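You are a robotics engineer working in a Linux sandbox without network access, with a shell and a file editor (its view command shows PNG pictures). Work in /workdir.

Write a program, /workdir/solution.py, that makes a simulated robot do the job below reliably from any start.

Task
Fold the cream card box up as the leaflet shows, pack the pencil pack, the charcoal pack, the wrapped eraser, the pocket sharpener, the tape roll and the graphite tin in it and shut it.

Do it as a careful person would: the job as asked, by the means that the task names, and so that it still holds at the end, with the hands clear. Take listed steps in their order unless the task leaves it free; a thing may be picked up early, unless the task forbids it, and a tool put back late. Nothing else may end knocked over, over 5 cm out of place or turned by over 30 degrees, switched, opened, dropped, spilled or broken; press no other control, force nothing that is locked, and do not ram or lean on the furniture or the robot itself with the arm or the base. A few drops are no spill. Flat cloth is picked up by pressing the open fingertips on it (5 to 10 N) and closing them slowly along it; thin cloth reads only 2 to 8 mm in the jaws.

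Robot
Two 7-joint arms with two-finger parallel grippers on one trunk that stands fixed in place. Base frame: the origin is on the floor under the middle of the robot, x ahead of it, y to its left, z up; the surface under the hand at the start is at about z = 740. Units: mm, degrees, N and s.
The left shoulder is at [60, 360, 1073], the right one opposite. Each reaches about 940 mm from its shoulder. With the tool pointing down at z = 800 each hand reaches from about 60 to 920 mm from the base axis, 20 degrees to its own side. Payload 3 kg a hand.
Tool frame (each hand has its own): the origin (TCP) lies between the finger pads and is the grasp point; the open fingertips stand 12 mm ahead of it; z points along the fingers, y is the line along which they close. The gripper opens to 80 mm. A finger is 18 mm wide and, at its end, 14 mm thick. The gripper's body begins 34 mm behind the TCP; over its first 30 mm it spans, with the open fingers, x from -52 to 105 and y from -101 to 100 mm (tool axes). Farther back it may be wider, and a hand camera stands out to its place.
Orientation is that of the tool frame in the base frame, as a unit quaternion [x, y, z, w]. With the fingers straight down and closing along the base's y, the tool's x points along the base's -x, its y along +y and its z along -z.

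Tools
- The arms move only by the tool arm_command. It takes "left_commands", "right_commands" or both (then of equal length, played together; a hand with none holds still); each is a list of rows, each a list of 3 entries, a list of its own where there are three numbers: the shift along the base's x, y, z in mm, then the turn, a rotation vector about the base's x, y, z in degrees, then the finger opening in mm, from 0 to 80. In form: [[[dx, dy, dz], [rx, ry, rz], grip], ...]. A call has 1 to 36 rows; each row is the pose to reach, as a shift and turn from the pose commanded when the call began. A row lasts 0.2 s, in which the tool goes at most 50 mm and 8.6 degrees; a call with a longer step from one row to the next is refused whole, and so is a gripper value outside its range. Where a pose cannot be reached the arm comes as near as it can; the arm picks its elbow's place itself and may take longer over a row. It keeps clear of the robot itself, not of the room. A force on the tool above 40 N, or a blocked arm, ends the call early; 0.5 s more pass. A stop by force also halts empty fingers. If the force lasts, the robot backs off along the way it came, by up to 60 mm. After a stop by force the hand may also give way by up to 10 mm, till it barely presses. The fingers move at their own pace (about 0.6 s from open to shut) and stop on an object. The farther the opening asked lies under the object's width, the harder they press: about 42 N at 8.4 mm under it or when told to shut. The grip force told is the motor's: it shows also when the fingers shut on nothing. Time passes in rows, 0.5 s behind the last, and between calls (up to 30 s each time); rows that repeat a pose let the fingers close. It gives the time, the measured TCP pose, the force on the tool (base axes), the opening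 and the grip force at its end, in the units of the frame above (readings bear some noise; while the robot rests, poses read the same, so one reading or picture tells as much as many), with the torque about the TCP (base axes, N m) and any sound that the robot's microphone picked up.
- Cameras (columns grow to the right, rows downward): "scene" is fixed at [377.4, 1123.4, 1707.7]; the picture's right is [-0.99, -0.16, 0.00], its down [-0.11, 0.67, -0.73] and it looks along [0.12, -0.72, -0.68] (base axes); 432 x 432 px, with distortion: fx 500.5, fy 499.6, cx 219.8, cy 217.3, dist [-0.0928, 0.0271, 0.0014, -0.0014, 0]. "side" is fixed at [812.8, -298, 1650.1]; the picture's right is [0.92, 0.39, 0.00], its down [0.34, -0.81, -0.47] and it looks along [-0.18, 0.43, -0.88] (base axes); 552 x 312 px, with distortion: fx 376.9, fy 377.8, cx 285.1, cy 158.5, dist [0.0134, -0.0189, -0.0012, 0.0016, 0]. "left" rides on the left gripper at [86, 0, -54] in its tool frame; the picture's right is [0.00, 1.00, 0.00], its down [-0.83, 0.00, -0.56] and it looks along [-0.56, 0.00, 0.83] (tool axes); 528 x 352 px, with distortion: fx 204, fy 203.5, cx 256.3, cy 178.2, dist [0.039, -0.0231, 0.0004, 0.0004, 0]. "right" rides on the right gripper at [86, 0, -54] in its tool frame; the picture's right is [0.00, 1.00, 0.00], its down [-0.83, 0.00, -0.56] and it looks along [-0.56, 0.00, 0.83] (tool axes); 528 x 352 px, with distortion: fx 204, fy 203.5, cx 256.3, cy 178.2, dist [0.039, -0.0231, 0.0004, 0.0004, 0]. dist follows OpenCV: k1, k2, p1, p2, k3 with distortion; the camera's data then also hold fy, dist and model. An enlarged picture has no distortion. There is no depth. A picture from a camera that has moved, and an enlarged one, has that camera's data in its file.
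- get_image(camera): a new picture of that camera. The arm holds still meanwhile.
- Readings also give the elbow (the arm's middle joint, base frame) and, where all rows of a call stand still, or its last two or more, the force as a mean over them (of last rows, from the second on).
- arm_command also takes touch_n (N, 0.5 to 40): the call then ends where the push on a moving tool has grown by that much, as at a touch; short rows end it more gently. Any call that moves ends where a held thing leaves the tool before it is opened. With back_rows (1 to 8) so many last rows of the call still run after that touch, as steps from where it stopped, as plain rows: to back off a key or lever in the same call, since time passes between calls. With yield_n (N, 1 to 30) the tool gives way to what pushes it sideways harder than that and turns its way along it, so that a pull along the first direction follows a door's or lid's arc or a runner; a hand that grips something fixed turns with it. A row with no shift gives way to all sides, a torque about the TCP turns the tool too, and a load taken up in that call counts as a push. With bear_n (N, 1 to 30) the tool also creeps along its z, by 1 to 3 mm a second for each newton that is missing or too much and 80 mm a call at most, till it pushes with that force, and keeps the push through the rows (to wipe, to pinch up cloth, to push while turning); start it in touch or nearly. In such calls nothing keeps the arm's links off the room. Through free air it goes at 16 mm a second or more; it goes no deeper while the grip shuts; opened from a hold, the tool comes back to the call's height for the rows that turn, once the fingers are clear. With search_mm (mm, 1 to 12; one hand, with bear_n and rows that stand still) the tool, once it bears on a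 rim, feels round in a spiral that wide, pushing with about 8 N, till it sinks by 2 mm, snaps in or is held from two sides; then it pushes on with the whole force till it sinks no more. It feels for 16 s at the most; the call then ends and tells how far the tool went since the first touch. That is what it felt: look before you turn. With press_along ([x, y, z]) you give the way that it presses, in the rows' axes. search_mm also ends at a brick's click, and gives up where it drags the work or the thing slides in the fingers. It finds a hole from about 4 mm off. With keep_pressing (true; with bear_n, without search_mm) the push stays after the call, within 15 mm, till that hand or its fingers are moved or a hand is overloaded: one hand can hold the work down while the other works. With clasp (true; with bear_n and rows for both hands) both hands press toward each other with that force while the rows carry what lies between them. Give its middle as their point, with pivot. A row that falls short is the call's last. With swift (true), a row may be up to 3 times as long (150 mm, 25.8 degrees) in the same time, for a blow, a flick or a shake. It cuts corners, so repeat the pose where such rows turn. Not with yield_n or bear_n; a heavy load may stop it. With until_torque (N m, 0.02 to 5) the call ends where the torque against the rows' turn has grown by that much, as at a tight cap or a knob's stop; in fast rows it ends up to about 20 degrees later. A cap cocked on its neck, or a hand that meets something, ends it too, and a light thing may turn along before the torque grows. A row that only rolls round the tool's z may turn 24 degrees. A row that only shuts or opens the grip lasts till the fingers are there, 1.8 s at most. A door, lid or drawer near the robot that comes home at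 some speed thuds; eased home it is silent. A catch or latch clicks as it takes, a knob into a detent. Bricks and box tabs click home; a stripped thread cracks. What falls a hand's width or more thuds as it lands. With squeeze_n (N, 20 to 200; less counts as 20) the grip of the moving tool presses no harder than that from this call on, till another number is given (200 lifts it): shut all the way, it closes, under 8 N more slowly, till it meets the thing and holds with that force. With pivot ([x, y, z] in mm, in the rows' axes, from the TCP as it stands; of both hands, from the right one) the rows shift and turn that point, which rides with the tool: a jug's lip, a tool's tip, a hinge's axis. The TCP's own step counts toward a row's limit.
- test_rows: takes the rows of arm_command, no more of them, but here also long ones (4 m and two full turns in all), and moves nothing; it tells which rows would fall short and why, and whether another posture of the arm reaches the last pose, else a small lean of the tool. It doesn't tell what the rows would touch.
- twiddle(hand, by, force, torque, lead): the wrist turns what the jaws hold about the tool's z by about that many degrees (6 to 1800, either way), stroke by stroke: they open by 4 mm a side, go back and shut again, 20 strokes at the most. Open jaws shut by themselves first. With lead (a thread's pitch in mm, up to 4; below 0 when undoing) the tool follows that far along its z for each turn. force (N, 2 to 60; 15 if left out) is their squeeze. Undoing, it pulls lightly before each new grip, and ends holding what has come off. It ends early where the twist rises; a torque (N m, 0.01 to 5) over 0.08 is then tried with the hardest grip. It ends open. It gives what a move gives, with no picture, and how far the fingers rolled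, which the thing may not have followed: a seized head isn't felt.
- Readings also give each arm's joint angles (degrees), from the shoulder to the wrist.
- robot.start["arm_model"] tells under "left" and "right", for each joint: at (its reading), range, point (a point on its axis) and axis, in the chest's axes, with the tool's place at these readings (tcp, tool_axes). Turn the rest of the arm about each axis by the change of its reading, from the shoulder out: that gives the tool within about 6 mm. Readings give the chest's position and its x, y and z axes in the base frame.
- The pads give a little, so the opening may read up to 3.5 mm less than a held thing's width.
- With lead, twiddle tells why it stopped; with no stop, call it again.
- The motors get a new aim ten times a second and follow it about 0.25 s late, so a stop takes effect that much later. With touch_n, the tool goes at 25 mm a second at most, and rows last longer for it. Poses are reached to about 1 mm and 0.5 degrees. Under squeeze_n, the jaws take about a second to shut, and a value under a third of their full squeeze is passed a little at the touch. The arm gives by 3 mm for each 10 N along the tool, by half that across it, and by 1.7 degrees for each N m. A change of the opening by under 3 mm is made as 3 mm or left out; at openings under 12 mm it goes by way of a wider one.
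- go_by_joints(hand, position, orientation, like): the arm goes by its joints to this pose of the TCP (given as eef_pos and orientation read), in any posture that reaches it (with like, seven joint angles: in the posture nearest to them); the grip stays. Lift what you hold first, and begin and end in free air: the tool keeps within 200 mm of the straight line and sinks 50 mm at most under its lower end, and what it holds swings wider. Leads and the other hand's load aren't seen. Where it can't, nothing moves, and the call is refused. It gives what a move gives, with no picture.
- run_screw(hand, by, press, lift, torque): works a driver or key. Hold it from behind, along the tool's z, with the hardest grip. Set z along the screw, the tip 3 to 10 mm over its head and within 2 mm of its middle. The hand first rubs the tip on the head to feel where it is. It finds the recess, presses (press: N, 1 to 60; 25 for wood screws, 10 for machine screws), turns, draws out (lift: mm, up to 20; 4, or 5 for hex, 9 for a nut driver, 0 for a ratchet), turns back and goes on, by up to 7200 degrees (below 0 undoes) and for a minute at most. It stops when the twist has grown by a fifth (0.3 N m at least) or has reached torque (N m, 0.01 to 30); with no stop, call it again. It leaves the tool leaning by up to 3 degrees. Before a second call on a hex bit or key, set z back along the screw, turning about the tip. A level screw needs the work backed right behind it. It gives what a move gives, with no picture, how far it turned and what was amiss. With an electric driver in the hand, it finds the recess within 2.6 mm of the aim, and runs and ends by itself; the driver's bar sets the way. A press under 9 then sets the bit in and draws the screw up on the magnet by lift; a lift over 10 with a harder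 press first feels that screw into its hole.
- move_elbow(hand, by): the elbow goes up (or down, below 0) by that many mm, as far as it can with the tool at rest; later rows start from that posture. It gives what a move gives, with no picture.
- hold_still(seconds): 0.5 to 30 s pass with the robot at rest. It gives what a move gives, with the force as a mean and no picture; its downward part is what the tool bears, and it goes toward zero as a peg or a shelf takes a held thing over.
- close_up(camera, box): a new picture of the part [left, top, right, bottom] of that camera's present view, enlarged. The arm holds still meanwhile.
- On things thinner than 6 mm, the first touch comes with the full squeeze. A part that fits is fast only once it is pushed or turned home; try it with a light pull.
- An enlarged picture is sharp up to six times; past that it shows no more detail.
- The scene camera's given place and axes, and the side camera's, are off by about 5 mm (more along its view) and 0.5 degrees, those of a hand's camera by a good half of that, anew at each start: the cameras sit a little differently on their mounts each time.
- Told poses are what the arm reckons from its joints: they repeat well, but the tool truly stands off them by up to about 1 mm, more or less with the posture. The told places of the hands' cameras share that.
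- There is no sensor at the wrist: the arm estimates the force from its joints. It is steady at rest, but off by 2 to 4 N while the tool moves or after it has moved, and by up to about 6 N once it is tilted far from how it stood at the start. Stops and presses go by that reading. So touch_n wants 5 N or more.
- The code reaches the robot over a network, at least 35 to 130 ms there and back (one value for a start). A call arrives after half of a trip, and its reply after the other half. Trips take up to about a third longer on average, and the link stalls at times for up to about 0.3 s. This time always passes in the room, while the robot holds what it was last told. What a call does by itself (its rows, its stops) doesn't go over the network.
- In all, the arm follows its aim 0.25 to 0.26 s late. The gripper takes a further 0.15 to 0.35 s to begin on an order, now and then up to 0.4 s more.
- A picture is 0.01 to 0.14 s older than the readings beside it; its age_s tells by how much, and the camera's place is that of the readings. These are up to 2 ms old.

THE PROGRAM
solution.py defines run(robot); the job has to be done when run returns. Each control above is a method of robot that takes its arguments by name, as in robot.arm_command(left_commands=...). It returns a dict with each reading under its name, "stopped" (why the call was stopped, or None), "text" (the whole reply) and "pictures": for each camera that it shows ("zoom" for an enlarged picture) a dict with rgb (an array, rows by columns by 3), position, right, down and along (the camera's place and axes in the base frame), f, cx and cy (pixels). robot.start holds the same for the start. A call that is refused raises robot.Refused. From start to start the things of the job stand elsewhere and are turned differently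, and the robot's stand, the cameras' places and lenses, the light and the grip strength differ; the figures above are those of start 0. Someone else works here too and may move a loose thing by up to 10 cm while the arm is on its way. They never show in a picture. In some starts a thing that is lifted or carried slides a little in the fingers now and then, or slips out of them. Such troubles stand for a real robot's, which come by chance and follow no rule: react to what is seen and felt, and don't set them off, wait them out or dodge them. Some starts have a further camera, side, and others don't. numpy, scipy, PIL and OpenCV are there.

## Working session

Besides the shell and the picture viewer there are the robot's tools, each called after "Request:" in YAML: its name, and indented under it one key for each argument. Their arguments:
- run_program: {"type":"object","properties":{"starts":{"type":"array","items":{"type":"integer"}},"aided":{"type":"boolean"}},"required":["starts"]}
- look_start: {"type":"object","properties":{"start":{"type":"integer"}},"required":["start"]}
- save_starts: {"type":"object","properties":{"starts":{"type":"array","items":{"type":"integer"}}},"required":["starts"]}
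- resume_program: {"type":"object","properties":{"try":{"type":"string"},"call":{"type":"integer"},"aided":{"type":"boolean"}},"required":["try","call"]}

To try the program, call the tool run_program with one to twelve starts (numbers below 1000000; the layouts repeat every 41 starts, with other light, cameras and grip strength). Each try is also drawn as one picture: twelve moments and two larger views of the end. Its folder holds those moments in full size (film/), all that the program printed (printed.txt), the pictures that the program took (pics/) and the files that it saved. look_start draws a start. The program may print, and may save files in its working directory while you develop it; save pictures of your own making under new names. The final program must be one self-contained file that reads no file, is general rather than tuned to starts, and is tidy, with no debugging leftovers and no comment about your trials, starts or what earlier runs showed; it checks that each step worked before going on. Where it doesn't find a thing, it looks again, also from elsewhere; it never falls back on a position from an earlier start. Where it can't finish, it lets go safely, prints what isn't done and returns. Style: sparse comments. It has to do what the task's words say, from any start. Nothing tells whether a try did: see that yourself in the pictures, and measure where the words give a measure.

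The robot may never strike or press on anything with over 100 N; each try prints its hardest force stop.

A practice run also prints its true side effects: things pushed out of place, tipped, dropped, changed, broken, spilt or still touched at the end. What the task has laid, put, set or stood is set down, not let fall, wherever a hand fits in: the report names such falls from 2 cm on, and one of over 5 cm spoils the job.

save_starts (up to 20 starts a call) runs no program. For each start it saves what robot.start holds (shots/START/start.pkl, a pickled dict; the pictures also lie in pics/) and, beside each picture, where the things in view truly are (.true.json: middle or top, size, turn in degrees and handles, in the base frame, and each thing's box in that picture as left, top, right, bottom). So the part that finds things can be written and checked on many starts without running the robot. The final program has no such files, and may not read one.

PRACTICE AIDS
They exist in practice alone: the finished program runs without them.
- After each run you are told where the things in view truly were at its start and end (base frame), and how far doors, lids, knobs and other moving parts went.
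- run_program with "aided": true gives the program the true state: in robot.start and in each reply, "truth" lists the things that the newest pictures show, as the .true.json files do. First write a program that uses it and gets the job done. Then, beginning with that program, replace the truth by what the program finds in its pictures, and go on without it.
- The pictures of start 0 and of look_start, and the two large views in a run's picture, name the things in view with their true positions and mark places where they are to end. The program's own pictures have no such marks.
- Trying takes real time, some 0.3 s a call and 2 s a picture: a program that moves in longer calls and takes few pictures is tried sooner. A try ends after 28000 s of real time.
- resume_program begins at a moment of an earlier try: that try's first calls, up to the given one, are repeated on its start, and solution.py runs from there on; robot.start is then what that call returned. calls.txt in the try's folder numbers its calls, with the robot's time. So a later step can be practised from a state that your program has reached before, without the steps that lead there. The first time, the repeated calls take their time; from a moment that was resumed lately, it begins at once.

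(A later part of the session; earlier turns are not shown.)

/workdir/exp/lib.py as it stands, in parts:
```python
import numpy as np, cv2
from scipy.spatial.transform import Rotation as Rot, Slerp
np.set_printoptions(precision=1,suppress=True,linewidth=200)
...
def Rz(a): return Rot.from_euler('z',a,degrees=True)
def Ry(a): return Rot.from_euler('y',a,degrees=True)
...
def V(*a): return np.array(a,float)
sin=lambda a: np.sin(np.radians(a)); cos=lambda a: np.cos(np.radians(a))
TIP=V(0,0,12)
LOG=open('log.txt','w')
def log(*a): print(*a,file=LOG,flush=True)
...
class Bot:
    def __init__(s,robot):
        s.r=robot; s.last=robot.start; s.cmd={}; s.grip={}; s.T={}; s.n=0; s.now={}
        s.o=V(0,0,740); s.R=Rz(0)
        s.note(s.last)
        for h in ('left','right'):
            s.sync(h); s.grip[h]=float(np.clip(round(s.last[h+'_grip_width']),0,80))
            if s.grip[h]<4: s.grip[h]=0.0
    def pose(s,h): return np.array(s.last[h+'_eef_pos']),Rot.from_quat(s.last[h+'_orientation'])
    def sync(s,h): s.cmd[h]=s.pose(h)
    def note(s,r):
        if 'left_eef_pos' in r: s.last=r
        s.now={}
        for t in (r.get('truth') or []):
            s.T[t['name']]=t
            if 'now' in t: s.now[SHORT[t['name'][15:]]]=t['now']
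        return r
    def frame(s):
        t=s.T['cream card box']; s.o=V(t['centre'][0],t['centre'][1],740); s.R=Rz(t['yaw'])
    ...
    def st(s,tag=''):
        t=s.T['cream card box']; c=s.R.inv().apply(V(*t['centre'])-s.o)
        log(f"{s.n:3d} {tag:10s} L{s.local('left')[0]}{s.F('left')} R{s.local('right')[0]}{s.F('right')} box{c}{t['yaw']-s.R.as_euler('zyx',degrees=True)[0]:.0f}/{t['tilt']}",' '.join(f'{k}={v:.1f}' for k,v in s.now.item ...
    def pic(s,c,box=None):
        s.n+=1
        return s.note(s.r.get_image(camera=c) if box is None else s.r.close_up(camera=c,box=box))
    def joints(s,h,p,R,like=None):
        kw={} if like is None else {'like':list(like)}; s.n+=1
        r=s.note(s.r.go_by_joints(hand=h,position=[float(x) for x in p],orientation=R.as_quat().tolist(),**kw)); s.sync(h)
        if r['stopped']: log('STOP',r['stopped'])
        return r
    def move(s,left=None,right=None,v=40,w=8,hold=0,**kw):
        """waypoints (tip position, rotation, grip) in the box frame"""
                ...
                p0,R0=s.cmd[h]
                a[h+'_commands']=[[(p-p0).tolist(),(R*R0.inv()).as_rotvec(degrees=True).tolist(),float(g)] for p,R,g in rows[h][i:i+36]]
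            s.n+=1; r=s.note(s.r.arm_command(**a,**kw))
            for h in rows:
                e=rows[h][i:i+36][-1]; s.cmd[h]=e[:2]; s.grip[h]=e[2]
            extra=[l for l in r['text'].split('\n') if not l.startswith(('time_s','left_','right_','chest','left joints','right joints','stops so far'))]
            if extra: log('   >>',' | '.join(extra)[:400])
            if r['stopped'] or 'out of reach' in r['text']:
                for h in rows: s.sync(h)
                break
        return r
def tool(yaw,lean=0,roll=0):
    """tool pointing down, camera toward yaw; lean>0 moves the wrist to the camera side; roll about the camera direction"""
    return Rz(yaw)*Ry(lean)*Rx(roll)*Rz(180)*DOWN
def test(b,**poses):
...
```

View /tmp/m.png

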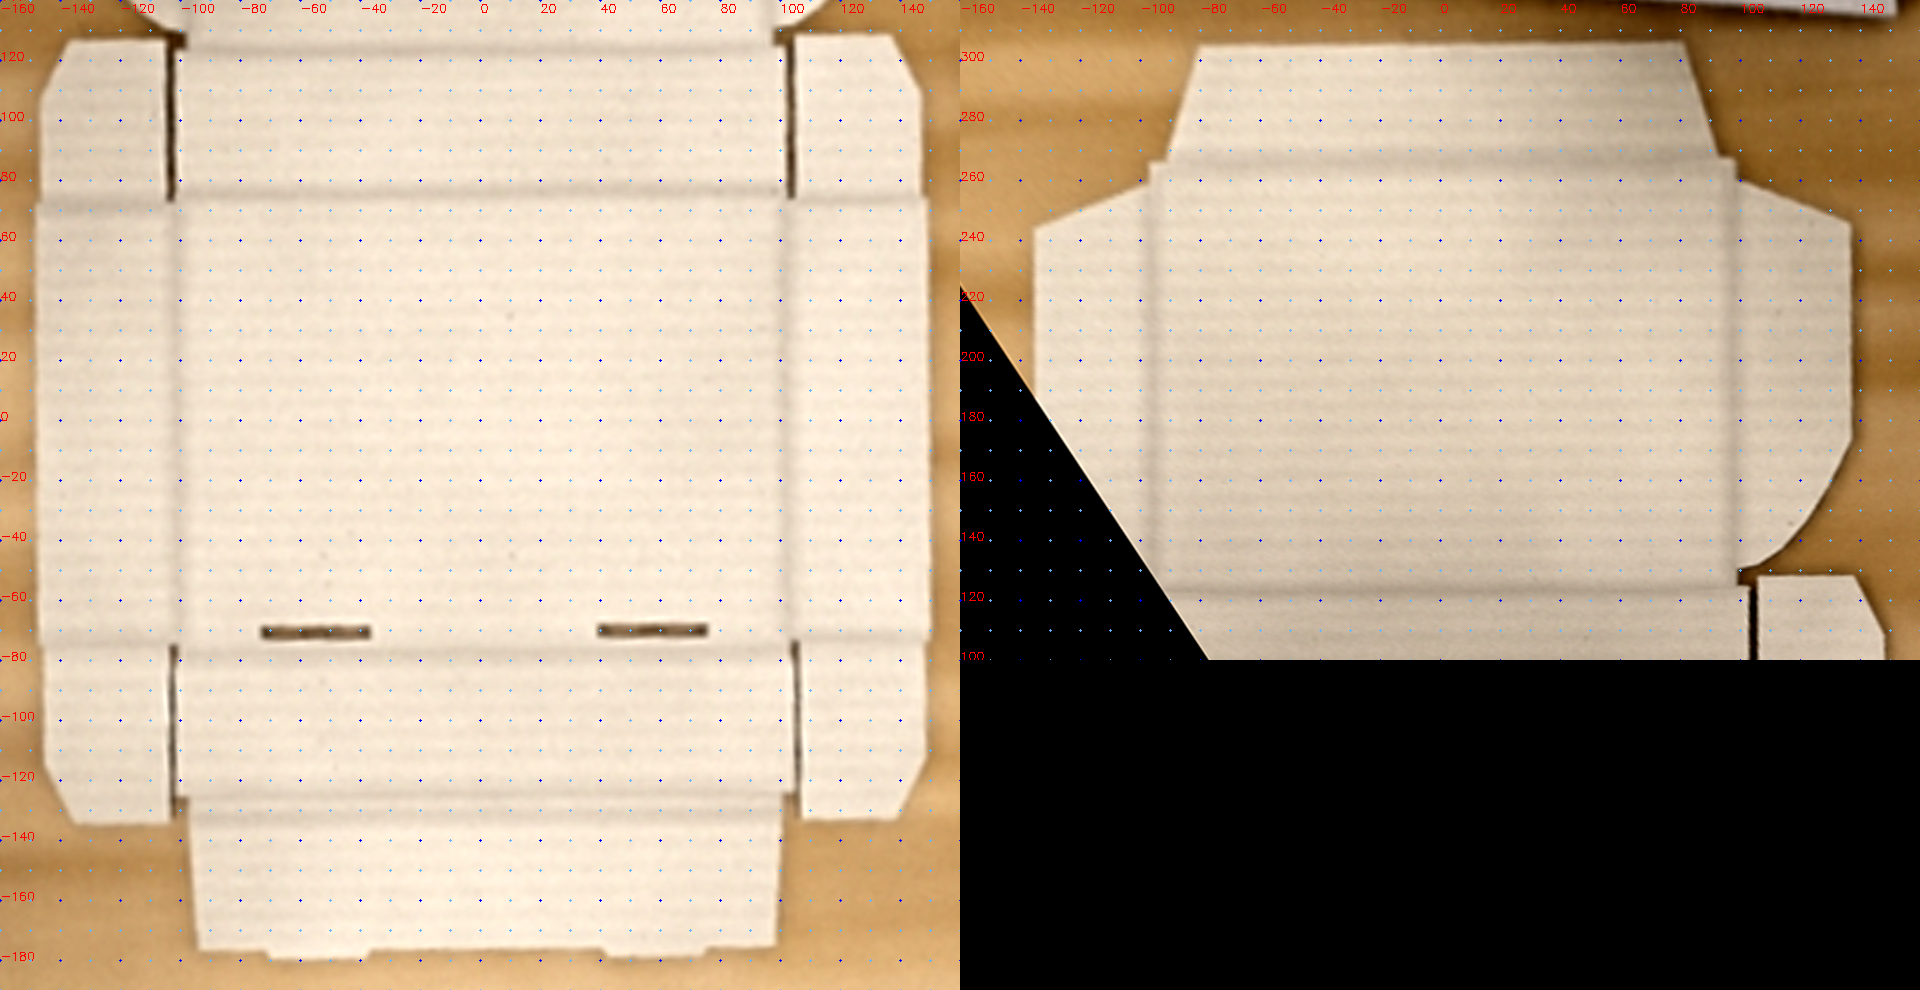

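```bash
cd /workdir
cat > exp/model.py <<'E'
from scipy.spatial import ConvexHull
TH=2.6; HZ=1.3
def _mir(p): return [(-x,y) for x,y in p]
def _sym(p): return p+_mir(p)[::-1]
# name: parent, pivot(x,y), axis(x,y), outline
PAN={'base':(None,(0,0),(1,0),_sym([(101.5,-76.5),(101.5,76.5)])),
 'fw':('base',(0,-76.5),(-1,0),_sym([(102.5,-76.5),(102.5,-123.6)])),
 'wt':('fw',(0,-123.6),(-1,0),_sym([(98.5,-123.6),(98.5,-130.3)])),
 'iw':('wt',(0,-130.3),(-1,0),_sym([(98.5,-130.3),(96,-174.5),(73,-177.3)])),
 'bw':('base',(0,76.5),(1,0),_sym([(102,76.5),(102,123.6)])),
 'lid':('bw',(0,123.6),(1,0),_sym([(97.5,123.6),(97.5,266.8)])),
 'flap':('lid',(0,266.8),(1,0),_sym([(92,266.8),(81,305.5)]))}
for S,m in (('R',1),('L',-1)):
    f=(lambda p:p) if m>0 else _mir
    PAN[S+'s']=('base',(101.5*m,0),(0,-m),f([(101.5,-73.2),(148.5,-73.2),(148.5,73.2),(101.5,73.2)]))
    PAN[S+'F']=(S+'s',(125*m,-73.2),(-1,0),f([(104.5,-73.2),(147,-73.2),(147,-112),(138,-132),(104.5,-132)]))
    PAN[S+'B']=(S+'s',(125*m,73.2),(1,0),f([(104.5,73.2),(147,73.2),(147,108),(137,127),(104.5,127)]))
    PAN[S+'w']=('lid',(96.8*m,195),(0,-m),f([(96.8,130),(104,131.5),(113,136),(122,146),(136,172),(136,245),(98,260),(96.8,260)]))
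def panel_T(ang):
    T={}
    for k,(par,pv,ax,_) in PAN.items():
        if par is None: T[k]=(np.eye(3),np.zeros(3)); continue
        R=Rot.from_rotvec(V(*ax,0)*ang.get(k,0),degrees=True).as_matrix(); c=V(*pv,HZ)
        Rp,tp=T[par]; T[k]=(Rp@R,Rp@(c-R@c)+tp)
    return T
class Hull:
    def __init__(s,pts,step=2.5):
        pts=np.array(pts,float); h=ConvexHull(pts); s.eq=np.unique(np.round(h.equations,5),axis=0); s.v=pts[h.vertices]
        on=np.abs(s.v@s.eq[:,:3].T+s.eq[:,3])<1e-2; s.e=[(i,j) for i in range(len(s.v)) for j in range(i) if (on[i]&on[j]).sum()>=2]
        s.s=np.vstack([np.linspace(s.v[i],s.v[j],int(np.linalg.norm(s.v[i]-s.v[j])/step)+2) for i,j in s.e])
        s.c=s.v.mean(0); s.r=np.linalg.norm(s.v-s.c,axis=1).max()
    def sd(s,P): return (P@s.eq[:,:3].T+s.eq[:,3]).max(1)
def _box(x,y,z): return [(a,b,c) for a in x for b in y for c in z]
PH={k:Hull([(x,y,z) for x,y in v[3] for z in (0,TH)]) for k,v in PAN.items()}
# hand parts, origin at the finger tips (tool z=12)
FING=[Hull(_box((-9,9),(0,m*14.3),(0,-19))+_box((-10.5,10.5),(m*1,m*25.5),(-35,-46))) for m in (1,-1)]
HP={'body':Hull(_box((-14,14),(-92,92),(-46,))+_box((-21,21),(-102,102),(-56,-122))+_box((-31,31),(-31,31),(-115,))),
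    'cam':Hull([(x,y,z-12) for y in (-17,17) for x,z in ((87,-46),(107,-69),(88,-83),(69,-59))]),
    'strut':Hull([(x,y,z-12) for y in (-8,8) for x,z in ((78,-66),(82,-75),(25,-88),(28,-98))]),
    'dummy':Hull(_box((-52,-27),(-17,17),(-57,-97))),
    'wrist':Hull([(45*cos(a),45*sin(a),z) for a in range(0,360,30) for z in (-127,-290)],6),
    'pilot':Hull(_box((-25,25),(0,-97),(-130,-170)),5),'cable':Hull(_box((-7,7),(40,108),(-100,-142)),5)}
def hand_parts(p,R,g):
    M=R.as_matrix(); p=V(*p)
    out={k:(h,M,p) for k,h in HP.items()}
    out['f+']=(FING[0],M,p+M[:,1]*g/2); out['f-']=(FING[1],M,p-M[:,1]*g/2)
    return out
def box_parts(ang): return {k:(PH[k],*t) for k,t in panel_T(ang).items()}
def dist(A,B,far=30):
    (a,Ra,ta),(b,Rb,tb)=A,B
    d=np.linalg.norm(Ra@a.c+ta-Rb@b.c-tb)-a.r-b.r
    if d>far: return d
    return min(b.sd((a.s@Ra.T+ta-tb)@Rb).min(),a.sd((b.s@Rb.T+tb-ta)@Ra).min())
def near(A,B,lim=6):
    return {(i,j):round(float(d),1) for i,x in A.items() for j,y in B.items() if (d:=dist(x,y,lim))<lim}
def low(A,lim=6): return {(i,'table'):round(float(z),1) for i,(h,R,t) in A.items() if (z:=(h.v@R.T+t)[:,2].min())<lim}
def report(ang,L=None,R=None,lim=5):
    B=box_parts(ang); o={}; H={n:hand_parts(*q) for n,q in (('L',L),('R',R)) if q}
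    for n,h in H.items(): o.update({n+':'+i+'/'+j:d for (i,j),d in {**near(h,B,lim),**low(h,lim)}.items()})
    if len(H)==2: o.update({'LR:'+i+'/'+j:d for (i,j),d in near(H['L'],H['R'],lim+5).items()})
    return ' '.join(f'{k}={v}' for k,v in o.items())
def draw(ang,L=None,R=None,view=(-60,25),sc=1.2,size=480,centre=(0,0,60)):
    az,el=view; f=-V(cos(el)*cos(az),cos(el)*sin(az),sin(el)); rt=V(-sin(az),cos(az),0); up=np.cross(rt,f)
    im=np.full((size,size,3),255,np.uint8); items=[(v,(0,90,170)) for v in box_parts(ang).values()]
    for q,c in ((L,(200,60,0)),(R,(0,140,0))):
        if q: items+=[(v,c) for v in hand_parts(*q).values()]
    for (h,M,t),c in items:
        P=h.v@M.T+t-centre; uv=np.stack([P@rt,-P@up],1)*sc+size/2
        for i,j in h.e: cv2.line(im,tuple((uv[i]*8).astype(int)),tuple((uv[j]*8).astype(int)),c,1,cv2.LINE_AA,3)
    return im
E
cat > /tmp/t.py <<'E'
exec(open('exp/lib.py').read().replace("open('log.txt','w')","__import__('sys').stdout")); exec(open('exp/model.py').read())
def P(x,z,t):
    R=tool(180,t); return (V(x,0,z)+R.apply([9,0,0]),R,0)
Rh=((70,0,3.5),tool(0,10),60)
for a in (45,60,75,90,100,110,120,130,140):
  for t in (25,10,0,-10):
    r=34; x=-101.5-r*cos(a)-1.3*sin(a); z=1.3+r*sin(a)-1.3*cos(a)
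    print(a,t,report({'Ls':a},P(x,z,t),Rh))
E
python3 /tmp/t.py
```

```text
45 25 L:f+/Ls=-5.0 L:f-/Ls=-5.0 R:f+/base=-0.7 R:f-/base=-0.7 R:f+/table=1.9 R:f-/table=1.9
45 10 L:f+/Ls=-7.9 L:f-/Ls=-7.9 R:f+/base=-0.7 R:f-/base=-0.7 R:f+/table=1.9 R:f-/table=1.9
45 0 L:f+/Ls=-8.1 L:f-/Ls=-8.1 R:f+/base=-0.7 R:f-/base=-0.7 R:f+/table=1.9 R:f-/table=1.9
45 -10 L:f+/Ls=-8.3 L:f-/Ls=-8.3 R:f+/base=-0.7 R:f-/base=-0.7 R:f+/table=1.9 R:f-/table=1.9
60 25 L:f+/Ls=-1.7 L:f-/Ls=-1.7 R:f+/base=-0.7 R:f-/base=-0.7 R:f+/table=1.9 R:f-/table=1.9
60 10 L:f+/Ls=-5.0 L:f-/Ls=-5.0 R:f+/base=-0.7 R:f-/base=-0.7 R:f+/table=1.9 R:f-/table=1.9
60 0 L:f+/Ls=-7.0 L:f-/Ls=-7.0 R:f+/base=-0.7 R:f-/base=-0.7 R:f+/table=1.9 R:f-/table=1.9
60 -10 L:f+/Ls=-8.4 L:f-/Ls=-8.4 R:f+/base=-0.7 R:f-/base=-0.7 R:f+/table=1.9 R:f-/table=1.9
75 25 L:f+/Ls=-0.0 L:f-/Ls=-0.0 R:f+/base=-0.7 R:f-/base=-0.7 R:f+/table=1.9 R:f-/table=1.9
75 10 L:f+/Ls=-1.7 L:f-/Ls=-1.7 R:f+/base=-0.7 R:f-/base=-0.7 R:f+/table=1.9 R:f-/table=1.9
75 0 L:f+/Ls=-3.9 L:f-/Ls=-3.9 R:f+/base=-0.7 R:f-/base=-0.7 R:f+/table=1.9 R:f-/table=1.9
75 -10 L:f+/Ls=-6.0 L:f-/Ls=-6.0 R:f+/base=-0.7 R:f-/base=-0.7 R:f+/table=1.9 R:f-/table=1.9
90 25 L:f+/Ls=-0.0 L:f-/Ls=-0.0 R:f+/base=-0.7 R:f-/base=-0.7 R:f+/table=1.9 R:f-/table=1.9
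90 10 L:f+/Ls=-0.0 L:f-/Ls=-0.0 R:f+/base=-0.7 R:f-/base=-0.7 R:f+/table=1.9 R:f-/table=1.9
90 0 L:f+/Ls=-0.6 L:f-/Ls=-0.6 R:f+/base=-0.7 R:f-/base=-0.7 R:f+/table=1.9 R:f-/table=1.9
90 -10 L:f+/Ls=-2.8 L:f-/Ls=-2.8 R:f+/base=-0.7 R:f-/base=-0.7 R:f+/table=1.9 R:f-/table=1.9
100 25 L:f+/Ls=-0.0 L:f-/Ls=0.0 R:f+/base=-0.7 R:f-/base=-0.7 R:f+/table=1.9 R:f-/table=1.9
100 10 L:f+/Ls=0.0 L:f-/Ls=0.0 R:f+/base=-0.7 R:f-/base=-0.7 R:f+/table=1.9 R:f-/table=1.9
100 0 L:f+/Ls=0.0 L:f-/Ls=0.0 R:f+/base=-0.7 R:f-/base=-0.7 R:f+/table=1.9 R:f-/table=1.9
100 -10 L:f+/Ls=-0.6 L:f-/Ls=-0.6 R:f+/base=-0.7 R:f-/base=-0.7 R:f+/table=1.9 R:f-/table=1.9
110 25 L:f+/Ls=-0.0 L:f-/Ls=-0.0 R:f+/base=-0.7 R:f-/base=-0.7 R:f+/table=1.9 R:f-/table=1.9
110 10 L:f+/Ls=-0.0 L:f-/Ls=-0.0 R:f+/base=-0.7 R:f-/base=-0.7 R:f+/table=1.9 R:f-/table=1.9
110 0 L:f+/Ls=-0.0 L:f-/Ls=-0.0 R:f+/base=-0.7 R:f-/base=-0.7 R:f+/table=1.9 R:f-/table=1.9
110 -10 L:f+/Ls=-0.0 L:f-/Ls=-0.0 R:f+/base=-0.7 R:f-/base=-0.7 R:f+/table=1.9 R:f-/table=1.9
120 25 L:f+/Ls=-0.0 L:f-/Ls=-0.0 R:f+/base=-0.7 R:f-/base=-0.7 R:f+/table=1.9 R:f-/table=1.9
120 10 L:f+/Ls=-0.0 L:f-/Ls=-0.0 R:f+/base=-0.7 R:f-/base=-0.7 R:f+/table=1.9 R:f-/table=1.9
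120 0 L:f+/Ls=-0.0 L:f-/Ls=-0.0 R:f+/base=-0.7 R:f-/base=-0.7 R:f+/table=1.9 R:f-/table=1.9
120 -10 L:f+/Ls=-0.0 L:f-/Ls=-0.0 R:f+/base=-0.7 R:f-/base=-0.7 R:f+/table=1.9 R:f-/table=1.9
130 25 L:f+/Ls=0.0 L:f-/Ls=0.0 R:f+/base=-0.7 R:f-/base=-0.7 R:f+/table=1.9 R:f-/table=1.9
130 10 L:f+/Ls=0.0 L:f-/Ls=0.0 R:f+/base=-0.7 R:f-/base=-0.7 R:f+/table=1.9 R:f-/table=1.9
130 0 L:f+/Ls=0.0 L:f-/Ls=0.0 R:f+/base=-0.7 R:f-/base=-0.7 R:f+/table=1.9 R:f-/table=1.9
130 -10 L:f+/Ls=0.0 L:f-/Ls=0.0 R:f+/base=-0.7 R:f-/base=-0.7 R:f+/table=1.9 R:f-/table=1.9
140 25 L:f+/Ls=-0.0 L:f-/Ls=-0.0 R:f+/base=-0.7 R:f-/base=-0.7 R:f+/table=1.9 R:f-/table=1.9
140 10 L:f+/Ls=-0.0 L:f-/Ls=-0.0 R:f+/base=-0.7 R:f-/base=-0.7 R:f+/table=1.9 R:f-/table=1.9
140 0 L:f+/Ls=-0.0 L:f-/Ls=-0.0 R:f+/base=-0.7 R:f-/base=-0.7 R:f+/table=1.9 R:f-/table=1.9
140 -10 L:f+/Ls=-0.0 L:f-/Ls=-0.0 R:f+/base=-0.7 R:f-/base=-0.7 R:f+/table=1.9 R:f-/table=1.9
```

```bash
cd /workdir; cat > exp/e2.py <<'E'
def run(robot):
    b=Bot(robot); b.o=V(541.5,159.5,740); b.R=Rz(-93.3)
    b.move(right=[((70,0,15),),((20,0,15),tool(0,10),60)],v=10); b.move(right=((20,0,-8),),v=3,hold=2)
    def P(x,z,t=20):
        R=tool(180,t); return (V(x,0,z)+R.apply([9,0,0]),R,0)
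    def touch(a,z,t=20):
        lo,hi=-175,-101.5-(z-1.3)/np.tan(np.radians(a))
        for i in range(12):
            m=(lo+hi)/2
            if dist(hand_parts(*P(m,z,t))['f+'],box_parts({'Ls':a})['Ls'])>0: lo=m
            else: hi=m
        return lo
    Z=lambda a: max(7,min(47*sin(a)-10,32))
    b.move(left=[P(-165,20),P(-160,7)],v=6,hold=2); b.st()
    cur=12
    for a in (30,45,60,75,90,90,100,110,120,130,140):
        b.move(left=[P(touch(x,Z(x))+1.5,Z(x)) for x in np.linspace(cur,a,6)],v=4,hold=2); b.st('a%d'%a)
        if a in(90,120): b.move(left=(None,),hold=25); b.st(' +5s')
        cur=max(12,a-35)
        b.move(left=[P(touch(x,Z(x))-1,Z(x)) for x in np.linspace(a,cur,5)],v=6,hold=2); b.st('  rel')
    b.move(left=(None,),hold=35); b.st('  rel')
    b.pic('left'); b.pic('right'); b.pic('scene')
E
cat exp/lib.py exp/model.py exp/e2.py > solution.py
```

```text
(no output)
```

Request:
resume_program:
  try: "017_start2"
  call: 10
  aided: true

```text
start 2: the program ran to its end; ended at 115 s after 32 calls; force stops 2, the hardest at 44 N; side effects: set box is still touched; picture: runs/019_start2/film.png
truly, at the start (base frame, mm): cream card box middle [540.0, 159.0, 741.0], turned -94.0 degrees; pencil pack middle [459.0, -186.0, 753.0], turned 105.0 degrees; cream card box inside top [542.0, 159.0, 743.0], turned -94.0 degrees; charcoal pack middle [521.0, -179.0, 753.0], turned 105.0 degrees; wrapped eraser middle [590.0, -200.0, 753.0], turned 105.0 degrees; pocket sharpener middle [565.0, -108.0, 755.0], turned 105.0 degrees; tape roll middle [652.0, -184.0, 754.0], turned 105.0 degrees; graphite tin middle [627.0, -91.0, 754.0], turned 105.0 degrees; cream card box back wall middle [640.0, 152.0, 741.0], turned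 to -0.0 degrees (shut 90.0, open 0.0); goods tray middle [551.0, -161.0, 746.0], turned 105.0 degrees; cream card box lid middle [735.0, 147.0, 741.0], turned to 0.0 degrees (shut 90.0, open 0.0); cream card box left back ear middle [647.0, 277.0, 741.0], turned to 0.0 degrees (shut 90.0, open 0.0); cream card box right back ear middle [632.0, 28.0, 741.0], turned to 0.0 degrees (shut 90.0, open 0.0); cream card box left side middle [548.0, 284.0, 741.0], turned to 0.0 degrees (shut 90.0, open 0.0); cream card box right side middle [532.0, 34.0, 741.0], turned to 0.0 degrees (shut 90.0, open 0.0); cream card box left lid wing middle [745.0, 261.0, 741.0], turned to 0.0 degrees (shut 90.0, open 0.0)
truly, at the end (base frame, mm): cream card box middle [548.0, 159.0, 742.0], turned -92.0 degrees; pencil pack middle [459.0, -186.0, 753.0], turned 105.0 degrees; cream card box inside top [550.0, 159.0, 743.0], turned -92.0 degrees; charcoal pack middle [521.0, -179.0, 753.0], turned 105.0 degrees; wrapped eraser middle [590.0, -200.0, 753.0], turned 105.0 degrees; pocket sharpener middle [565.0, -108.0, 755.0], turned 105.0 degrees; tape roll middle [652.0, -184.0, 754.0], turned 105.0 degrees; graphite tin middle [627.0, -91.0, 754.0], turned 105.0 degrees; cream card box left side middle [553.0, 283.0, 745.0], turned to 7.5 degrees (shut 90.0, open 0.0); cream card box front wall middle [448.0, 162.0, 742.0], turned to 0.0 degrees (shut 90.0, open 0.0); cream card box left front ear middle [450.0, 287.0, 745.0], turned to 0.0 degrees (shut 90.0, open 0.0); cream card box right side middle [543.0, 33.0, 742.0], turned to 0.0 degrees (shut 90.0, open 0.0); cream card box back wall middle [648.0, 155.0, 741.0], turned to -0.0 degrees (shut 90.0, open 0.0); cream card box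 left back ear middle [652.0, 279.0, 745.0], turned to 0.0 degrees (shut 90.0, open 0.0); cream card box wall top middle [421.0, 163.0, 742.0], turned to -0.0 degrees (shut 90.0, open 0.0); cream card box right front ear middle [441.0, 38.0, 742.0], turned to 0.0 degrees (shut 90.0, open 0.0)
truly, parts that move: cream card box back wall turns from 90 (shut) to 0 (open) degrees: -0 at the start, -0 to -0 on the way, -0 at the end; cream card box lid turns from 90 (shut) to 0 (open) degrees: 0 at the start, 0 to 0 on the way, 0 at the end; cream card box left back ear turns from 90 (shut) to 0 (open) degrees: 0 at the start, 0 to 0 on the way, 0 at the end; cream card box right back ear turns from 90 (shut) to 0 (open) degrees: 0 at the start, 0 to 0 on the way, 0 at the end; cream card box left side turns from 90 (shut) to 0 (open) degrees: 0 at the start, 0 to 11.9 on the way, 7.5 at the end; cream card box right side turns from 90 (shut) to 0 (open) degrees: 0 at the start, 0 to 0 on the way, 0 at the end; cream card box left lid wing turns from 90 (shut) to 0 (open) degrees: 0 at the start, 0 to 0 on the way, 0 at the end; cream card box left front ear turns from 90 (shut) to 0 (open) degrees: 0 at the start, 0 to 0 on the way, 0 at the end
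```

```bash
cd /workdir; R=$(ls -d runs/* | tail -1); cat $R/log.txt | sed 's/ R\[[^]]*\]\[[^]]*\]//'
```

```text
   >> stopped in row 8 (right hand): the force on the tool passed its limit at 44 N (the readings are from after the stop); the commanded pose is now the measured one
  3            L[-170.     0.9    4.3][-2.3  0.2  3.6] box[-15.6   1.6   1. ]-1/0 Ls=3.9
  4 a30        L[-146.7    0.2   10.5][0.  0.5 0.8] box[-6.7  3.1  1. ]0/0 Ls=5.2
  5   rel      L[-156.8    0.     3.7][0.7 2.1 1.6] box[-7.7  3.1  1. ]0/0 Ls=0.9
  6 a45        L[-139.4    0.1   19.6][-0.2  1.8 -0.3] box[-6.7  3.1  1. ]0/0 Ls=7.7
  7   rel      L[-156.5    0.4    3.9][1.9 0.5 1. ] box[-7.7  3.1  1. ]0/0 Ls=1.3
   >> stopped in row 4 (right hand): the force on the tool passed its limit at 40 N (the readings are from after the stop); the commanded pose is now the measured one
  8 a60        L[-153.1    0.5    5.1][0.3 2.  1.1] box[-3.8  5.3  1. ]0/0 Ls=2.6
  9   rel      L[-151.     0.5    6.5][0.2 1.4 2.1] box[-1.8  5.4  2. ]0/0 Ls=4.3
 10 a75        L[-118.2   -0.5   29. ][ 0.8  1.1 -0.5] box[1.1 6.6 2. ]1/0 Ls=7.5
 11   rel      L[-144.9   -0.3   17.8][1.9 1.6 0.3] box[1.1 6.6 2. ]1/0 Ls=7.5
 12 a90        L[-109.8   -0.4   29.2][-0.1  0.5  0.5] box[1.1 6.6 2. ]1/0 Ls=7.5
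 13  +5s       L[-109.8   -0.5   29.2][0.1 0.5 0.5] box[1.1 6.6 2. ]1/0 Ls=7.5
 14   rel      L[-135.9   -0.8   25.6][0.6 0.8 0.7] box[1.1 6.6 2. ]1/0 Ls=7.5
 15 a90        L[-110.2   -0.3   29.2][-0.5  1.2 -0. ] box[1.1 6.6 2. ]1/0 Ls=7.5
 16  +5s       L[-110.2   -0.3   29.2][-0.6  1.1 -0.1] box[1.1 6.6 2. ]1/0 Ls=7.5
 17   rel      L[-135.2   -0.6   25.7][0.9 0.8 1.5] box[1.1 6.6 2. ]1/0 Ls=7.5
 18 a100       L[-104.9   -0.6   29.1][-0.7  0.7  0.6] box[1.1 6.6 2. ]1/0 Ls=7.5
 19   rel      L[-128.2   -0.3   29.2][1.1 1.  0.9] box[1.1 6.6 2. ]1/0 Ls=7.5
 20 a110       L[-98.8  -0.6  29.4][-0.6  1.5  0.5] box[1.1 6.6 2. ]1/0 Ls=7.5
 21   rel      L[-120.6   -0.8   29.3][0.7 0.9 0.1] box[1.1 6.6 2. ]1/0 Ls=7.5
 22 a120       L[-93.3  -0.9  27.4][-0.1  0.9  1.1] box[0.1 6.5 2. ]1/0 Ls=7.5
 23  +5s       L[-93.4  -0.9  27.5][-0.1  0.8  1. ] box[0.1 6.5 2. ]1/0 Ls=7.5
 24   rel      L[-115.1   -0.8   28.8][1.6 1.1 0.8] box[0.1 6.5 2. ]1/0 Ls=7.5
 25 a130       L[-89.8  -0.1  23.6][-0.1  0.8  1.8] box[0.1 6.5 2. ]1/0 Ls=7.5
 26   rel      L[-109.5   -0.1   29.2][ 1.6  0.2 -0.1] box[0.1 6.5 2. ]1/0 Ls=7.5
 27 a140       L[-88.2  -0.1  16.9][0.3 1.1 1. ] box[0.1 6.5 2. ]1/0 Ls=7.5
 28   rel      L[-104.1   -0.5   29.1][0.7 0.6 0.7] box[0.1 6.5 2. ]1/0 Ls=7.5
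 29   rel      L[-104.    -0.5   29.1][0.5 0.5 0.8] box[0.1 6.5 2. ]1/0 Ls=7.5
```

```bash
cd /workdir; head -12 runs/019_start2/calls.txt | tr '\n' ';'; wc -l runs/019_start2/calls.txt; python3 - <<'E'
s=open('exp/lib.py').read()
s=s.replace("            if s.grip[h]<4: s.grip[h]=0.0\n","""            if s.grip[h]<4: s.grip[h]=0.0
        s.mem={}; s.states={}
        if STATE: s.__dict__.update(pickle.loads(base64.b64decode(STATE)))
    def save(s):
        s.states[s.n]=pickle.dumps({k:getattr(s,k) for k in ('cmd','grip','n','o','R','mem','T')})
        pickle.dump(s.states,open('states.pkl','wb'))
""")
s=s.replace("import numpy as np, cv2\n","import numpy as np, cv2, pickle, base64\n")
s=s.replace("        return s.note(s.r.get_image(camera=c) if box is None else s.r.close_up(camera=c,box=box))","        r=s.note(s.r.get_image(camera=c) if box is None else s.r.close_up(camera=c,box=box)); s.save(); return r")
s=s.replace("        if r['stopped']: log('STOP',r['stopped'])\n","        if r['stopped']: log('STOP',r['stopped'])\n        s.save()\n")
s=s.replace("""                for h in rows: s.sync(h)
                break
""","""                for h in rows: s.sync(h)
                s.save()
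                if s.strict and not kw.get('touch_n'): s.st('halt'); s.pic('scene'); raise SystemError('halt')
                break
            s.save()
""")
s=s.replace("s.T={}; s.n=0;","s.T={}; s.strict=True; s.n=0;")
s=s.replace("if 'left_eef_pos' in r: s.last=r","if 'left_eef_pos' in r: s.last=r")
open('exp/lib.py','w').write(s)
E
cat > mk.py <<'E'
"""mk.py exp [try call]: build solution.py from exp/lib.py, exp/model.py and exp/<exp>.py"""
import sys,pickle,base64,glob
st=''
if len(sys.argv)>2:
    d=glob.glob(f'runs/{sys.argv[2]}*')[0]
    st=base64.b64encode(pickle.load(open(d+'/states.pkl','rb'))[int(sys.argv[3])]).decode()
open('solution.py','w').write(f'STATE={st!r}\n'+''.join(open(f'exp/{n}.py').read() for n in ['lib','model']+sys.argv[1].split(',')))
E
cat > last.sh <<'E'
R=$(ls -d /workdir/runs/* | tail -1); echo $R; cat $R/log.txt; tail -${1:-3} $R/printed.txt
E
cat > exp/e2.py <<'E'
def run(robot):
    b=Bot(robot); b.frame()
    b.move(left=((-125,0,150),Ry(-3)*tool(270),80),right=((55,0,150),tool(0,10),60))
    b.pic('left')
    b.move(left=((-115,0,14),),right=((55,0,15),))
    b.move(right=((55,0,-9),),v=3,hold=3); b.st('hold')
    def P(x,z,t):
        R=Ry(-t)*tool(270); return (V(x,0,z)+Ry(-t).apply([40,0,0]),R,80)
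    pre=6
    b.move(left=[P(-156,15,3),P(-154,0.3,3),P(-151,0.3,3)],v=5,hold=1)
    b.move(left=P(-148.5+pre,0.5,3),v=2,hold=1); b.st('pre')
    b.move(left=[P(-101.5-(47-pre)*cos(a),0.5+(47-pre)*sin(a),3) for a in (3,6,9,12,16,20,25,30,35,40)],v=3); b.st('40')
    b.move(left=P(-152,22,3),v=5); b.st('rel')
    b.move(left=[P(-160,70,3),((-175,0,70),tool(180),0),((-175,0,30),)],hold=2); b.st('rel')
    b.move(right=[((55,0,15),),((20,0,15),tool(0,10),60)],v=10); b.move(right=((20,0,-8),),v=3,hold=2)
    def P(x,z,t=20):
        R=tool(180,t); return (V(x,0,z)+R.apply([9,0,0]),R,0)
    def touch(a,z,t=20):
        lo,hi=-175,-101.5-(z-1.3)/np.tan(np.radians(a))
        for i in range(12):
            m=(lo+hi)/2
            if dist(hand_parts(*P(m,z,t))['f+'],box_parts({'Ls':a})['Ls'])>0: lo=m
            else: hi=m
        return lo
    Z=lambda a: max(7,min(47*sin(a)-10,32))
    b.move(left=[P(-165,20),P(-160,7)],v=6,hold=2); b.st()
    cur=b.now['Ls']
    for a in (45,60,75,90,90,100,110,120,130,140):
        b.move(left=[P(touch(x,Z(x))+1.5,Z(x)) for x in np.linspace(cur,a,6)],v=4,hold=2); b.st('a%d'%a)
        if b.now['Ls']<a-20: return
        if a in(90,120): b.move(left=(None,),hold=25); b.st(' +5s')
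        cur=max(15,a-35)
        b.move(left=[P(touch(x,Z(x))-1,Z(x)) for x in np.linspace(a,cur,5)],v=6,hold=2); b.st('  rel')
    b.move(left=(None,),hold=35); b.st('  rel')
    b.pic('left'); b.pic('right'); b.pic('scene')
E
python3 mk.py e2
```

```text
1 2.8 s arm_command;2 2.9 s get_image;3 4.4 s arm_command;4 7.2 s arm_command;5 9.8 s arm_command;6 11.6 s arm_command;7 14.6 s arm_command;8 16.5 s arm_command;9 18.7 s arm_command;10 22.9 s arm_command;11 24.9 s arm_command;12 26.9 s arm_command;42 runs/019_start2/calls.txt
```

Request:
run_program:
  starts: [2]
  aided: true

```text
start 2: the program ran to its end; ended at 109 s after 39 calls; force stops 0; side effects: set box is still touched; set box left side is still touched; picture: runs/020_start2/film.png
truly, at the start (base frame, mm): cream card box middle [540.0, 159.0, 741.0], turned -94.0 degrees; pencil pack middle [459.0, -186.0, 753.0], turned 105.0 degrees; cream card box inside top [542.0, 159.0, 743.0], turned -94.0 degrees; charcoal pack middle [521.0, -179.0, 753.0], turned 105.0 degrees; wrapped eraser middle [590.0, -200.0, 753.0], turned 105.0 degrees; pocket sharpener middle [565.0, -108.0, 755.0], turned 105.0 degrees; tape roll middle [652.0, -184.0, 754.0], turned 105.0 degrees; graphite tin middle [627.0, -91.0, 754.0], turned 105.0 degrees; cream card box back wall middle [640.0, 152.0, 741.0], turned to -0.0 degrees (shut 90.0, open 0.0); goods tray middle [551.0, -161.0, 746.0], turned 105.0 degrees; cream card box lid middle [735.0, 147.0, 741.0], turned to 0.0 degrees (shut 90.0, open 0.0); cream card box left back ear middle [647.0, 277.0, 741.0], turned to 0.0 degrees (shut 90.0, open 0.0); cream card box right back ear middle [632.0, 28.0, 741.0], turned to 0.0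 degrees (shut 90.0, open 0.0); cream card box left side middle [548.0, 284.0, 741.0], turned to 0.0 degrees (shut 90.0, open 0.0); cream card box right side middle [532.0, 34.0, 741.0], turned to 0.0 degrees (shut 90.0, open 0.0); cream card box left lid wing middle [745.0, 261.0, 741.0], turned to 0.0 degrees (shut 90.0, open 0.0)
truly, at the end (base frame, mm): cream card box middle [543.0, 160.0, 741.0], turned -94.0 degrees; pencil pack middle [459.0, -186.0, 753.0], turned 105.0 degrees; cream card box inside top [544.0, 160.0, 743.0], turned -94.0 degrees; charcoal pack middle [521.0, -179.0, 753.0], turned 105.0 degrees; wrapped eraser middle [590.0, -200.0, 753.0], turned 105.0 degrees; pocket sharpener middle [565.0, -108.0, 755.0], turned 105.0 degrees; tape roll middle [652.0, -184.0, 754.0], turned 105.0 degrees; graphite tin middle [627.0, -91.0, 754.0], turned 105.0 degrees; cream card box left side middle [549.0, 254.0, 764.0], turned to 106.6 degrees (shut 90.0, open 0.0); cream card box left front ear middle [446.0, 261.0, 764.0], turned to -1.0 degrees (shut 90.0, open 0.0); cream card box front wall middle [443.0, 166.0, 742.0], turned to 0.0 degrees (shut 90.0, open 0.0); cream card box right side middle [535.0, 35.0, 742.0], turned to 0.0 degrees (shut 90.0, open 0.0); cream card box left back ear middle [648.0, 249.0, 764.0], turned to -1.0 degrees (shut 90.0, open 0.0); cream card box back wall middle [643.0, 154.0, 741.0], turned to 0.0 degrees (shut 90.0, open 0.0); cream card box wall top middle [416.0, 168.0, 742.0], turned to -0.0 degrees (shut 90.0, open 0.0); cream card box right back ear middle [635.0, 29.0, 742.0], turned to 0.0 degrees (shut 90.0, open 0.0)
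truly, parts that move: cream card box back wall turns from 90 (shut) to 0 (open) degrees: -0 at the start, -0 to -0 on the way, 0 at the end; cream card box lid turns from 90 (shut) to 0 (open) degrees: 0 at the start, 0 to 0 on the way, 0 at the end; cream card box left back ear turns from 90 (shut) to 0 (open) degrees: 0 at the start, -8.7 to 0 on the way, -1 at the end; cream card box right back ear turns from 90 (shut) to 0 (open) degrees: 0 at the start, 0 to 0 on the way, 0 at the end; cream card box left side turns from 90 (shut) to 0 (open) degrees: 0 at the start, 0 to 139 on the way, 106.6 at the end; cream card box right side turns from 90 (shut) to 0 (open) degrees: 0 at the start, 0 to 0 on the way, 0 at the end; cream card box left lid wing turns from 90 (shut) to 0 (open) degrees: 0 at the start, 0 to 0 on the way, 0 at the end; cream card box left front ear turns from 90 (shut) to 0 (open) degrees: -0 at the start, -8.7 to -0 on the way, -1 at the end
```

```bash
cd /workdir; sh last.sh | sed 's/ R\[[^]]*\]\[[^]]*\]//'
```

```text
/workdir/runs/020_start2
  4 hold       L[-114.9   -0.9   14.2][0.2 1.3 0.7] box[-0.1  1.   1. ]0/0 
  6 pre        L[-108.6   -0.1    2.6][-14.4  -0.9   1.8] box[-0.1  1.   1. ]0/0 
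  7 40         L[-99.   -0.2  30.8][-15.    0.1   5.3] box[-0.1  1.   1. ]0/0 Ls=37.1
  8 rel        L[-111.5   -0.4   24.2][1.  1.1 0.9] box[-0.1  1.   1. ]0/0 Ls=13.6
  9 rel        L[-174.6   -0.6   30.1][0.2 1.3 1.4] box[-0.1  1.   1. ]0/0 Ls=13.6
 12            L[-168.1   -0.6    4. ][-0.2  0.6  1.3] box[-1.1  1.9  1. ]0/0 Ls=13.6
 13 a45        L[-142.7    0.2   20.6][-8.7  0.9  1.7] box[-1.1  1.9  1. ]0/0 Ls=43.1
 14   rel      L[-154.4   -0.2    4.2][1.9 1.6 0.1] box[-1.1  1.9  1. ]0/0 Ls=19.3
 15 a60        L[-131.9    0.3   27.9][-4.8  1.5 -0. ] box[-1.1  1.9  1. ]0/0 Ls=60.1
 16   rel      L[-150.4   -0.5    7.2][0.9 1.3 0.4] box[-1.1  1.9  1. ]0/0 Ls=28.6
 17 a75        L[-119.2   -0.7   28.5][-4.7  0.7  0.1] box[-1.1  1.9  1. ]0/0 Ls=77.3
 18   rel      L[-144.1   -0.6   17.5][0.6 1.6 0.8] box[-1.1  1.9  1. ]0/0 Ls=40.5
 19 a90        L[-111.7   -0.    29. ][-5.3  0.2  0.9] box[-1.1  1.9  1. ]0/0 Ls=91.5
 20  +5s       L[-111.4   -0.1   28.9][-4.8  0.2  0.9] box[-1.1  1.9  1. ]0/0 Ls=92.1
 21   rel      L[-135.6   -0.6   25.7][0.7 1.3 0.9] box[-1.1  1.9  1. ]0/0 Ls=54.7
 22 a90        L[-110.6   -0.5   28.9][-4.9  1.1  0.5] box[-1.1  1.9  1. ]0/0 Ls=94.0
 23  +5s       L[-110.5   -0.5   28.9][-4.9  1.1  0.6] box[-1.1  1.9  1. ]0/0 Ls=94.1
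 24   rel      L[-135.3   -0.5   25.5][1.1 1.4 0.9] box[-1.1  1.9  1. ]0/0 Ls=55.2
 25 a100       L[-105.     0.3   29. ][-4.2  1.1  1.2] box[-1.1  1.9  1. ]0/0 Ls=103.9
 26   rel      L[-128.2   -0.6   29.5][0.2 1.3 0.1] box[-1.1  1.9  1. ]0/0 Ls=65.1
 27 a110       L[-99.5   0.2  30.1][-4.6  0.9  1.7] box[-1.2  2.9  1. ]0/0 Ls=112.8
 28   rel      L[-119.9   -0.6   29.1][ 0.1  0.8 -0.2] box[-1.2  2.9  1. ]0/0 Ls=76.5
 29 a120       L[-94.2   0.2  28.1][-4.2  2.   1.2] box[-1.2  2.9  1. ]0/0 Ls=122.5
 30  +5s       L[-94.1   0.2  28.1][-4.1  1.9  1.3] box[-1.2  2.9  1. ]0/0 Ls=122.6
 31   rel      L[-114.9   -0.6   28.6][0.7 1.5 1.2] box[-1.2  2.9  1. ]0/0 Ls=86.0
 32 a130       L[-88.7   0.1  24.1][0.1 2.6 4. ] box[-1.2  2.9  1. ]0/0 Ls=133.5
 33   rel      L[-109.9   -0.5   29. ][0.7 0.8 1.1] box[-1.2  2.9  1. ]0/0 Ls=95.6
 34 a140       L[-87.7  -0.1  20.9][-2.3 -0.1 13.4] box[-1.2  2.9  1. ]0/0 Ls=139.0 LF=-8.7 LB=-8.7
 35   rel      L[-103.7   -0.7   29. ][-0.7  1.2  1.2] box[-1.2  2.9  1. ]0/0 Ls=106.6 LF=-1.0 LB=-1.0
 36   rel      L[-103.8   -0.7   29. ][-0.6  1.2  1.3] box[-1.2  2.9  1. ]0/0 Ls=106.6 LF=-1.0 LB=-1.0
```

```bash
cd /workdir; cat > exp/e3.py <<'E'
def run(robot):
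    b=Bot(robot)
    def P(x,z,t=20):
        R=tool(180,t); return (V(x,0,z)+R.apply([9,0,0]),R,0)
    def touch(a,z,t=20):
        lo,hi=-175,-101.5-(z-1.3)/np.tan(np.radians(a))
        for i in range(12):
            m=(lo+hi)/2
            if dist(hand_parts(*P(m,z,t))['f+'],box_parts({'Ls':a})['Ls'])>0: lo=m
            else: hi=m
        return lo
    Z=lambda a: max(7,min(47*sin(a)-10,32))
    cur=92
    for a,hold in ((92,0),(105,0),(118,0),(128,0),(128,30),(128,0)):
        b.move(left=[P(touch(x,Z(x))+1.5,Z(x)) for x in np.linspace(cur,a,5)],v=8,hold=1+hold); b.st('a%d'%a)
        b.move(left=[P(touch(x,Z(x))-1,Z(x)) for x in np.linspace(a,30,6)],v=8,hold=2); b.st('  rel')
        cur=b.now['Ls']
    for i in range(3): b.move(left=(None,),hold=35); b.st('  rel')
E
python3 mk.py e3 020 22
```

```text
(no output)
```

Request:
resume_program:
  try: "020_start2"
  call: 22
  aided: true

```text
start 2: the program ran to its end; ended at 126 s after 16 calls; force stops 0; side effects: set box is still touched; picture: runs/021_start2/film.png
truly, at the start (base frame, mm): cream card box middle [540.0, 159.0, 741.0], turned -94.0 degrees; pencil pack middle [459.0, -186.0, 753.0], turned 105.0 degrees; cream card box inside top [542.0, 159.0, 743.0], turned -94.0 degrees; charcoal pack middle [521.0, -179.0, 753.0], turned 105.0 degrees; wrapped eraser middle [590.0, -200.0, 753.0], turned 105.0 degrees; pocket sharpener middle [565.0, -108.0, 755.0], turned 105.0 degrees; tape roll middle [652.0, -184.0, 754.0], turned 105.0 degrees; graphite tin middle [627.0, -91.0, 754.0], turned 105.0 degrees; cream card box back wall middle [640.0, 152.0, 741.0], turned to -0.0 degrees (shut 90.0, open 0.0); goods tray middle [551.0, -161.0, 746.0], turned 105.0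 degrees; cream card box lid middle [735.0, 147.0, 741.0], turned to 0.0 degrees (shut 90.0, open 0.0); cream card box left back ear middle [647.0, 277.0, 741.0], turned to 0.0 degrees (shut 90.0, open 0.0); cream card box right back ear middle [632.0, 28.0, 741.0], turned to 0.0 degrees (shut 90.0, open 0.0); cream card box left side middle [548.0, 284.0, 741.0], turned to 0.0 degrees (shut 90.0, open 0.0); cream card box right side middle [532.0, 34.0, 741.0], turned to 0.0 degrees (shut 90.0, open 0.0); cream card box left lid wing middle [745.0, 261.0, 741.0], turned to 0.0 degrees (shut 90.0, open 0.0)
truly, at the end (base frame, mm): cream card box middle [543.0, 160.0, 741.0], turned -93.0 degrees; pencil pack middle [459.0, -186.0, 753.0], turned 105.0 degrees; cream card box inside top [545.0, 160.0, 743.0], turned -93.0 degrees; charcoal pack middle [521.0, -179.0, 753.0], turned 105.0 degrees; wrapped eraser middle [590.0, -200.0, 753.0], turned 105.0 degrees; pocket sharpener middle [565.0, -108.0, 755.0], turned 105.0 degrees; tape roll middle [652.0, -184.0, 754.0], turned 105.0 degrees; graphite tin middle [627.0, -91.0, 754.0], turned 105.0 degrees; cream card box left side middle [549.0, 267.0, 765.0], turned to 77.5 degrees (shut 90.0, open 0.0); cream card box front wall middle [443.0, 166.0, 741.0], turned to 0.0 degrees (shut 90.0, open 0.0); cream card box right side middle [535.0, 35.0, 742.0], turned to 0.0 degrees (shut 90.0, open 0.0); cream card box back wall middle [643.0, 154.0, 741.0], turned to 0.0 degrees (shut 90.0, open 0.0); cream card box left front ear middle [447.0, 273.0, 764.0], turned to 0.0 degrees (shut 90.0, open 0.0); cream card box left back ear middle [649.0, 261.0, 764.0], turned to 0.0 degrees (shut 90.0, open 0.0); cream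 card box wall top middle [416.0, 168.0, 742.0], turned to -0.0 degrees (shut 90.0, open 0.0); cream card box right back ear middle [635.0, 30.0, 742.0], turned to 0.0 degrees (shut 90.0, open 0.0)
truly, parts that move: cream card box back wall turns from 90 (shut) to 0 (open) degrees: -0 at the start, -0 to -0 on the way, 0 at the end; cream card box lid turns from 90 (shut) to 0 (open) degrees: 0 at the start, 0 to 0 on the way, 0 at the end; cream card box left back ear turns from 90 (shut) to 0 (open) degrees: 0 at the start, 0 to 0 on the way, 0 at the end; cream card box right back ear turns from 90 (shut) to 0 (open) degrees: 0 at the start, 0 to 0 on the way, 0 at the end; cream card box left side turns from 90 (shut) to 0 (open) degrees: 0 at the start, 0 to 131.7 on the way, 77.5 at the end; cream card box right side turns from 90 (shut) to 0 (open) degrees: 0 at the start, 0 to 0 on the way, 0 at the end; cream card box left lid wing turns from 90 (shut) to 0 (open) degrees: 0 at the start, 0 to 0 on the way, 0 at the end; cream card box left front ear turns from 90 (shut) to 0 (open) degrees: -0 at the start, -0 to -0 on the way, 0 at the end
```

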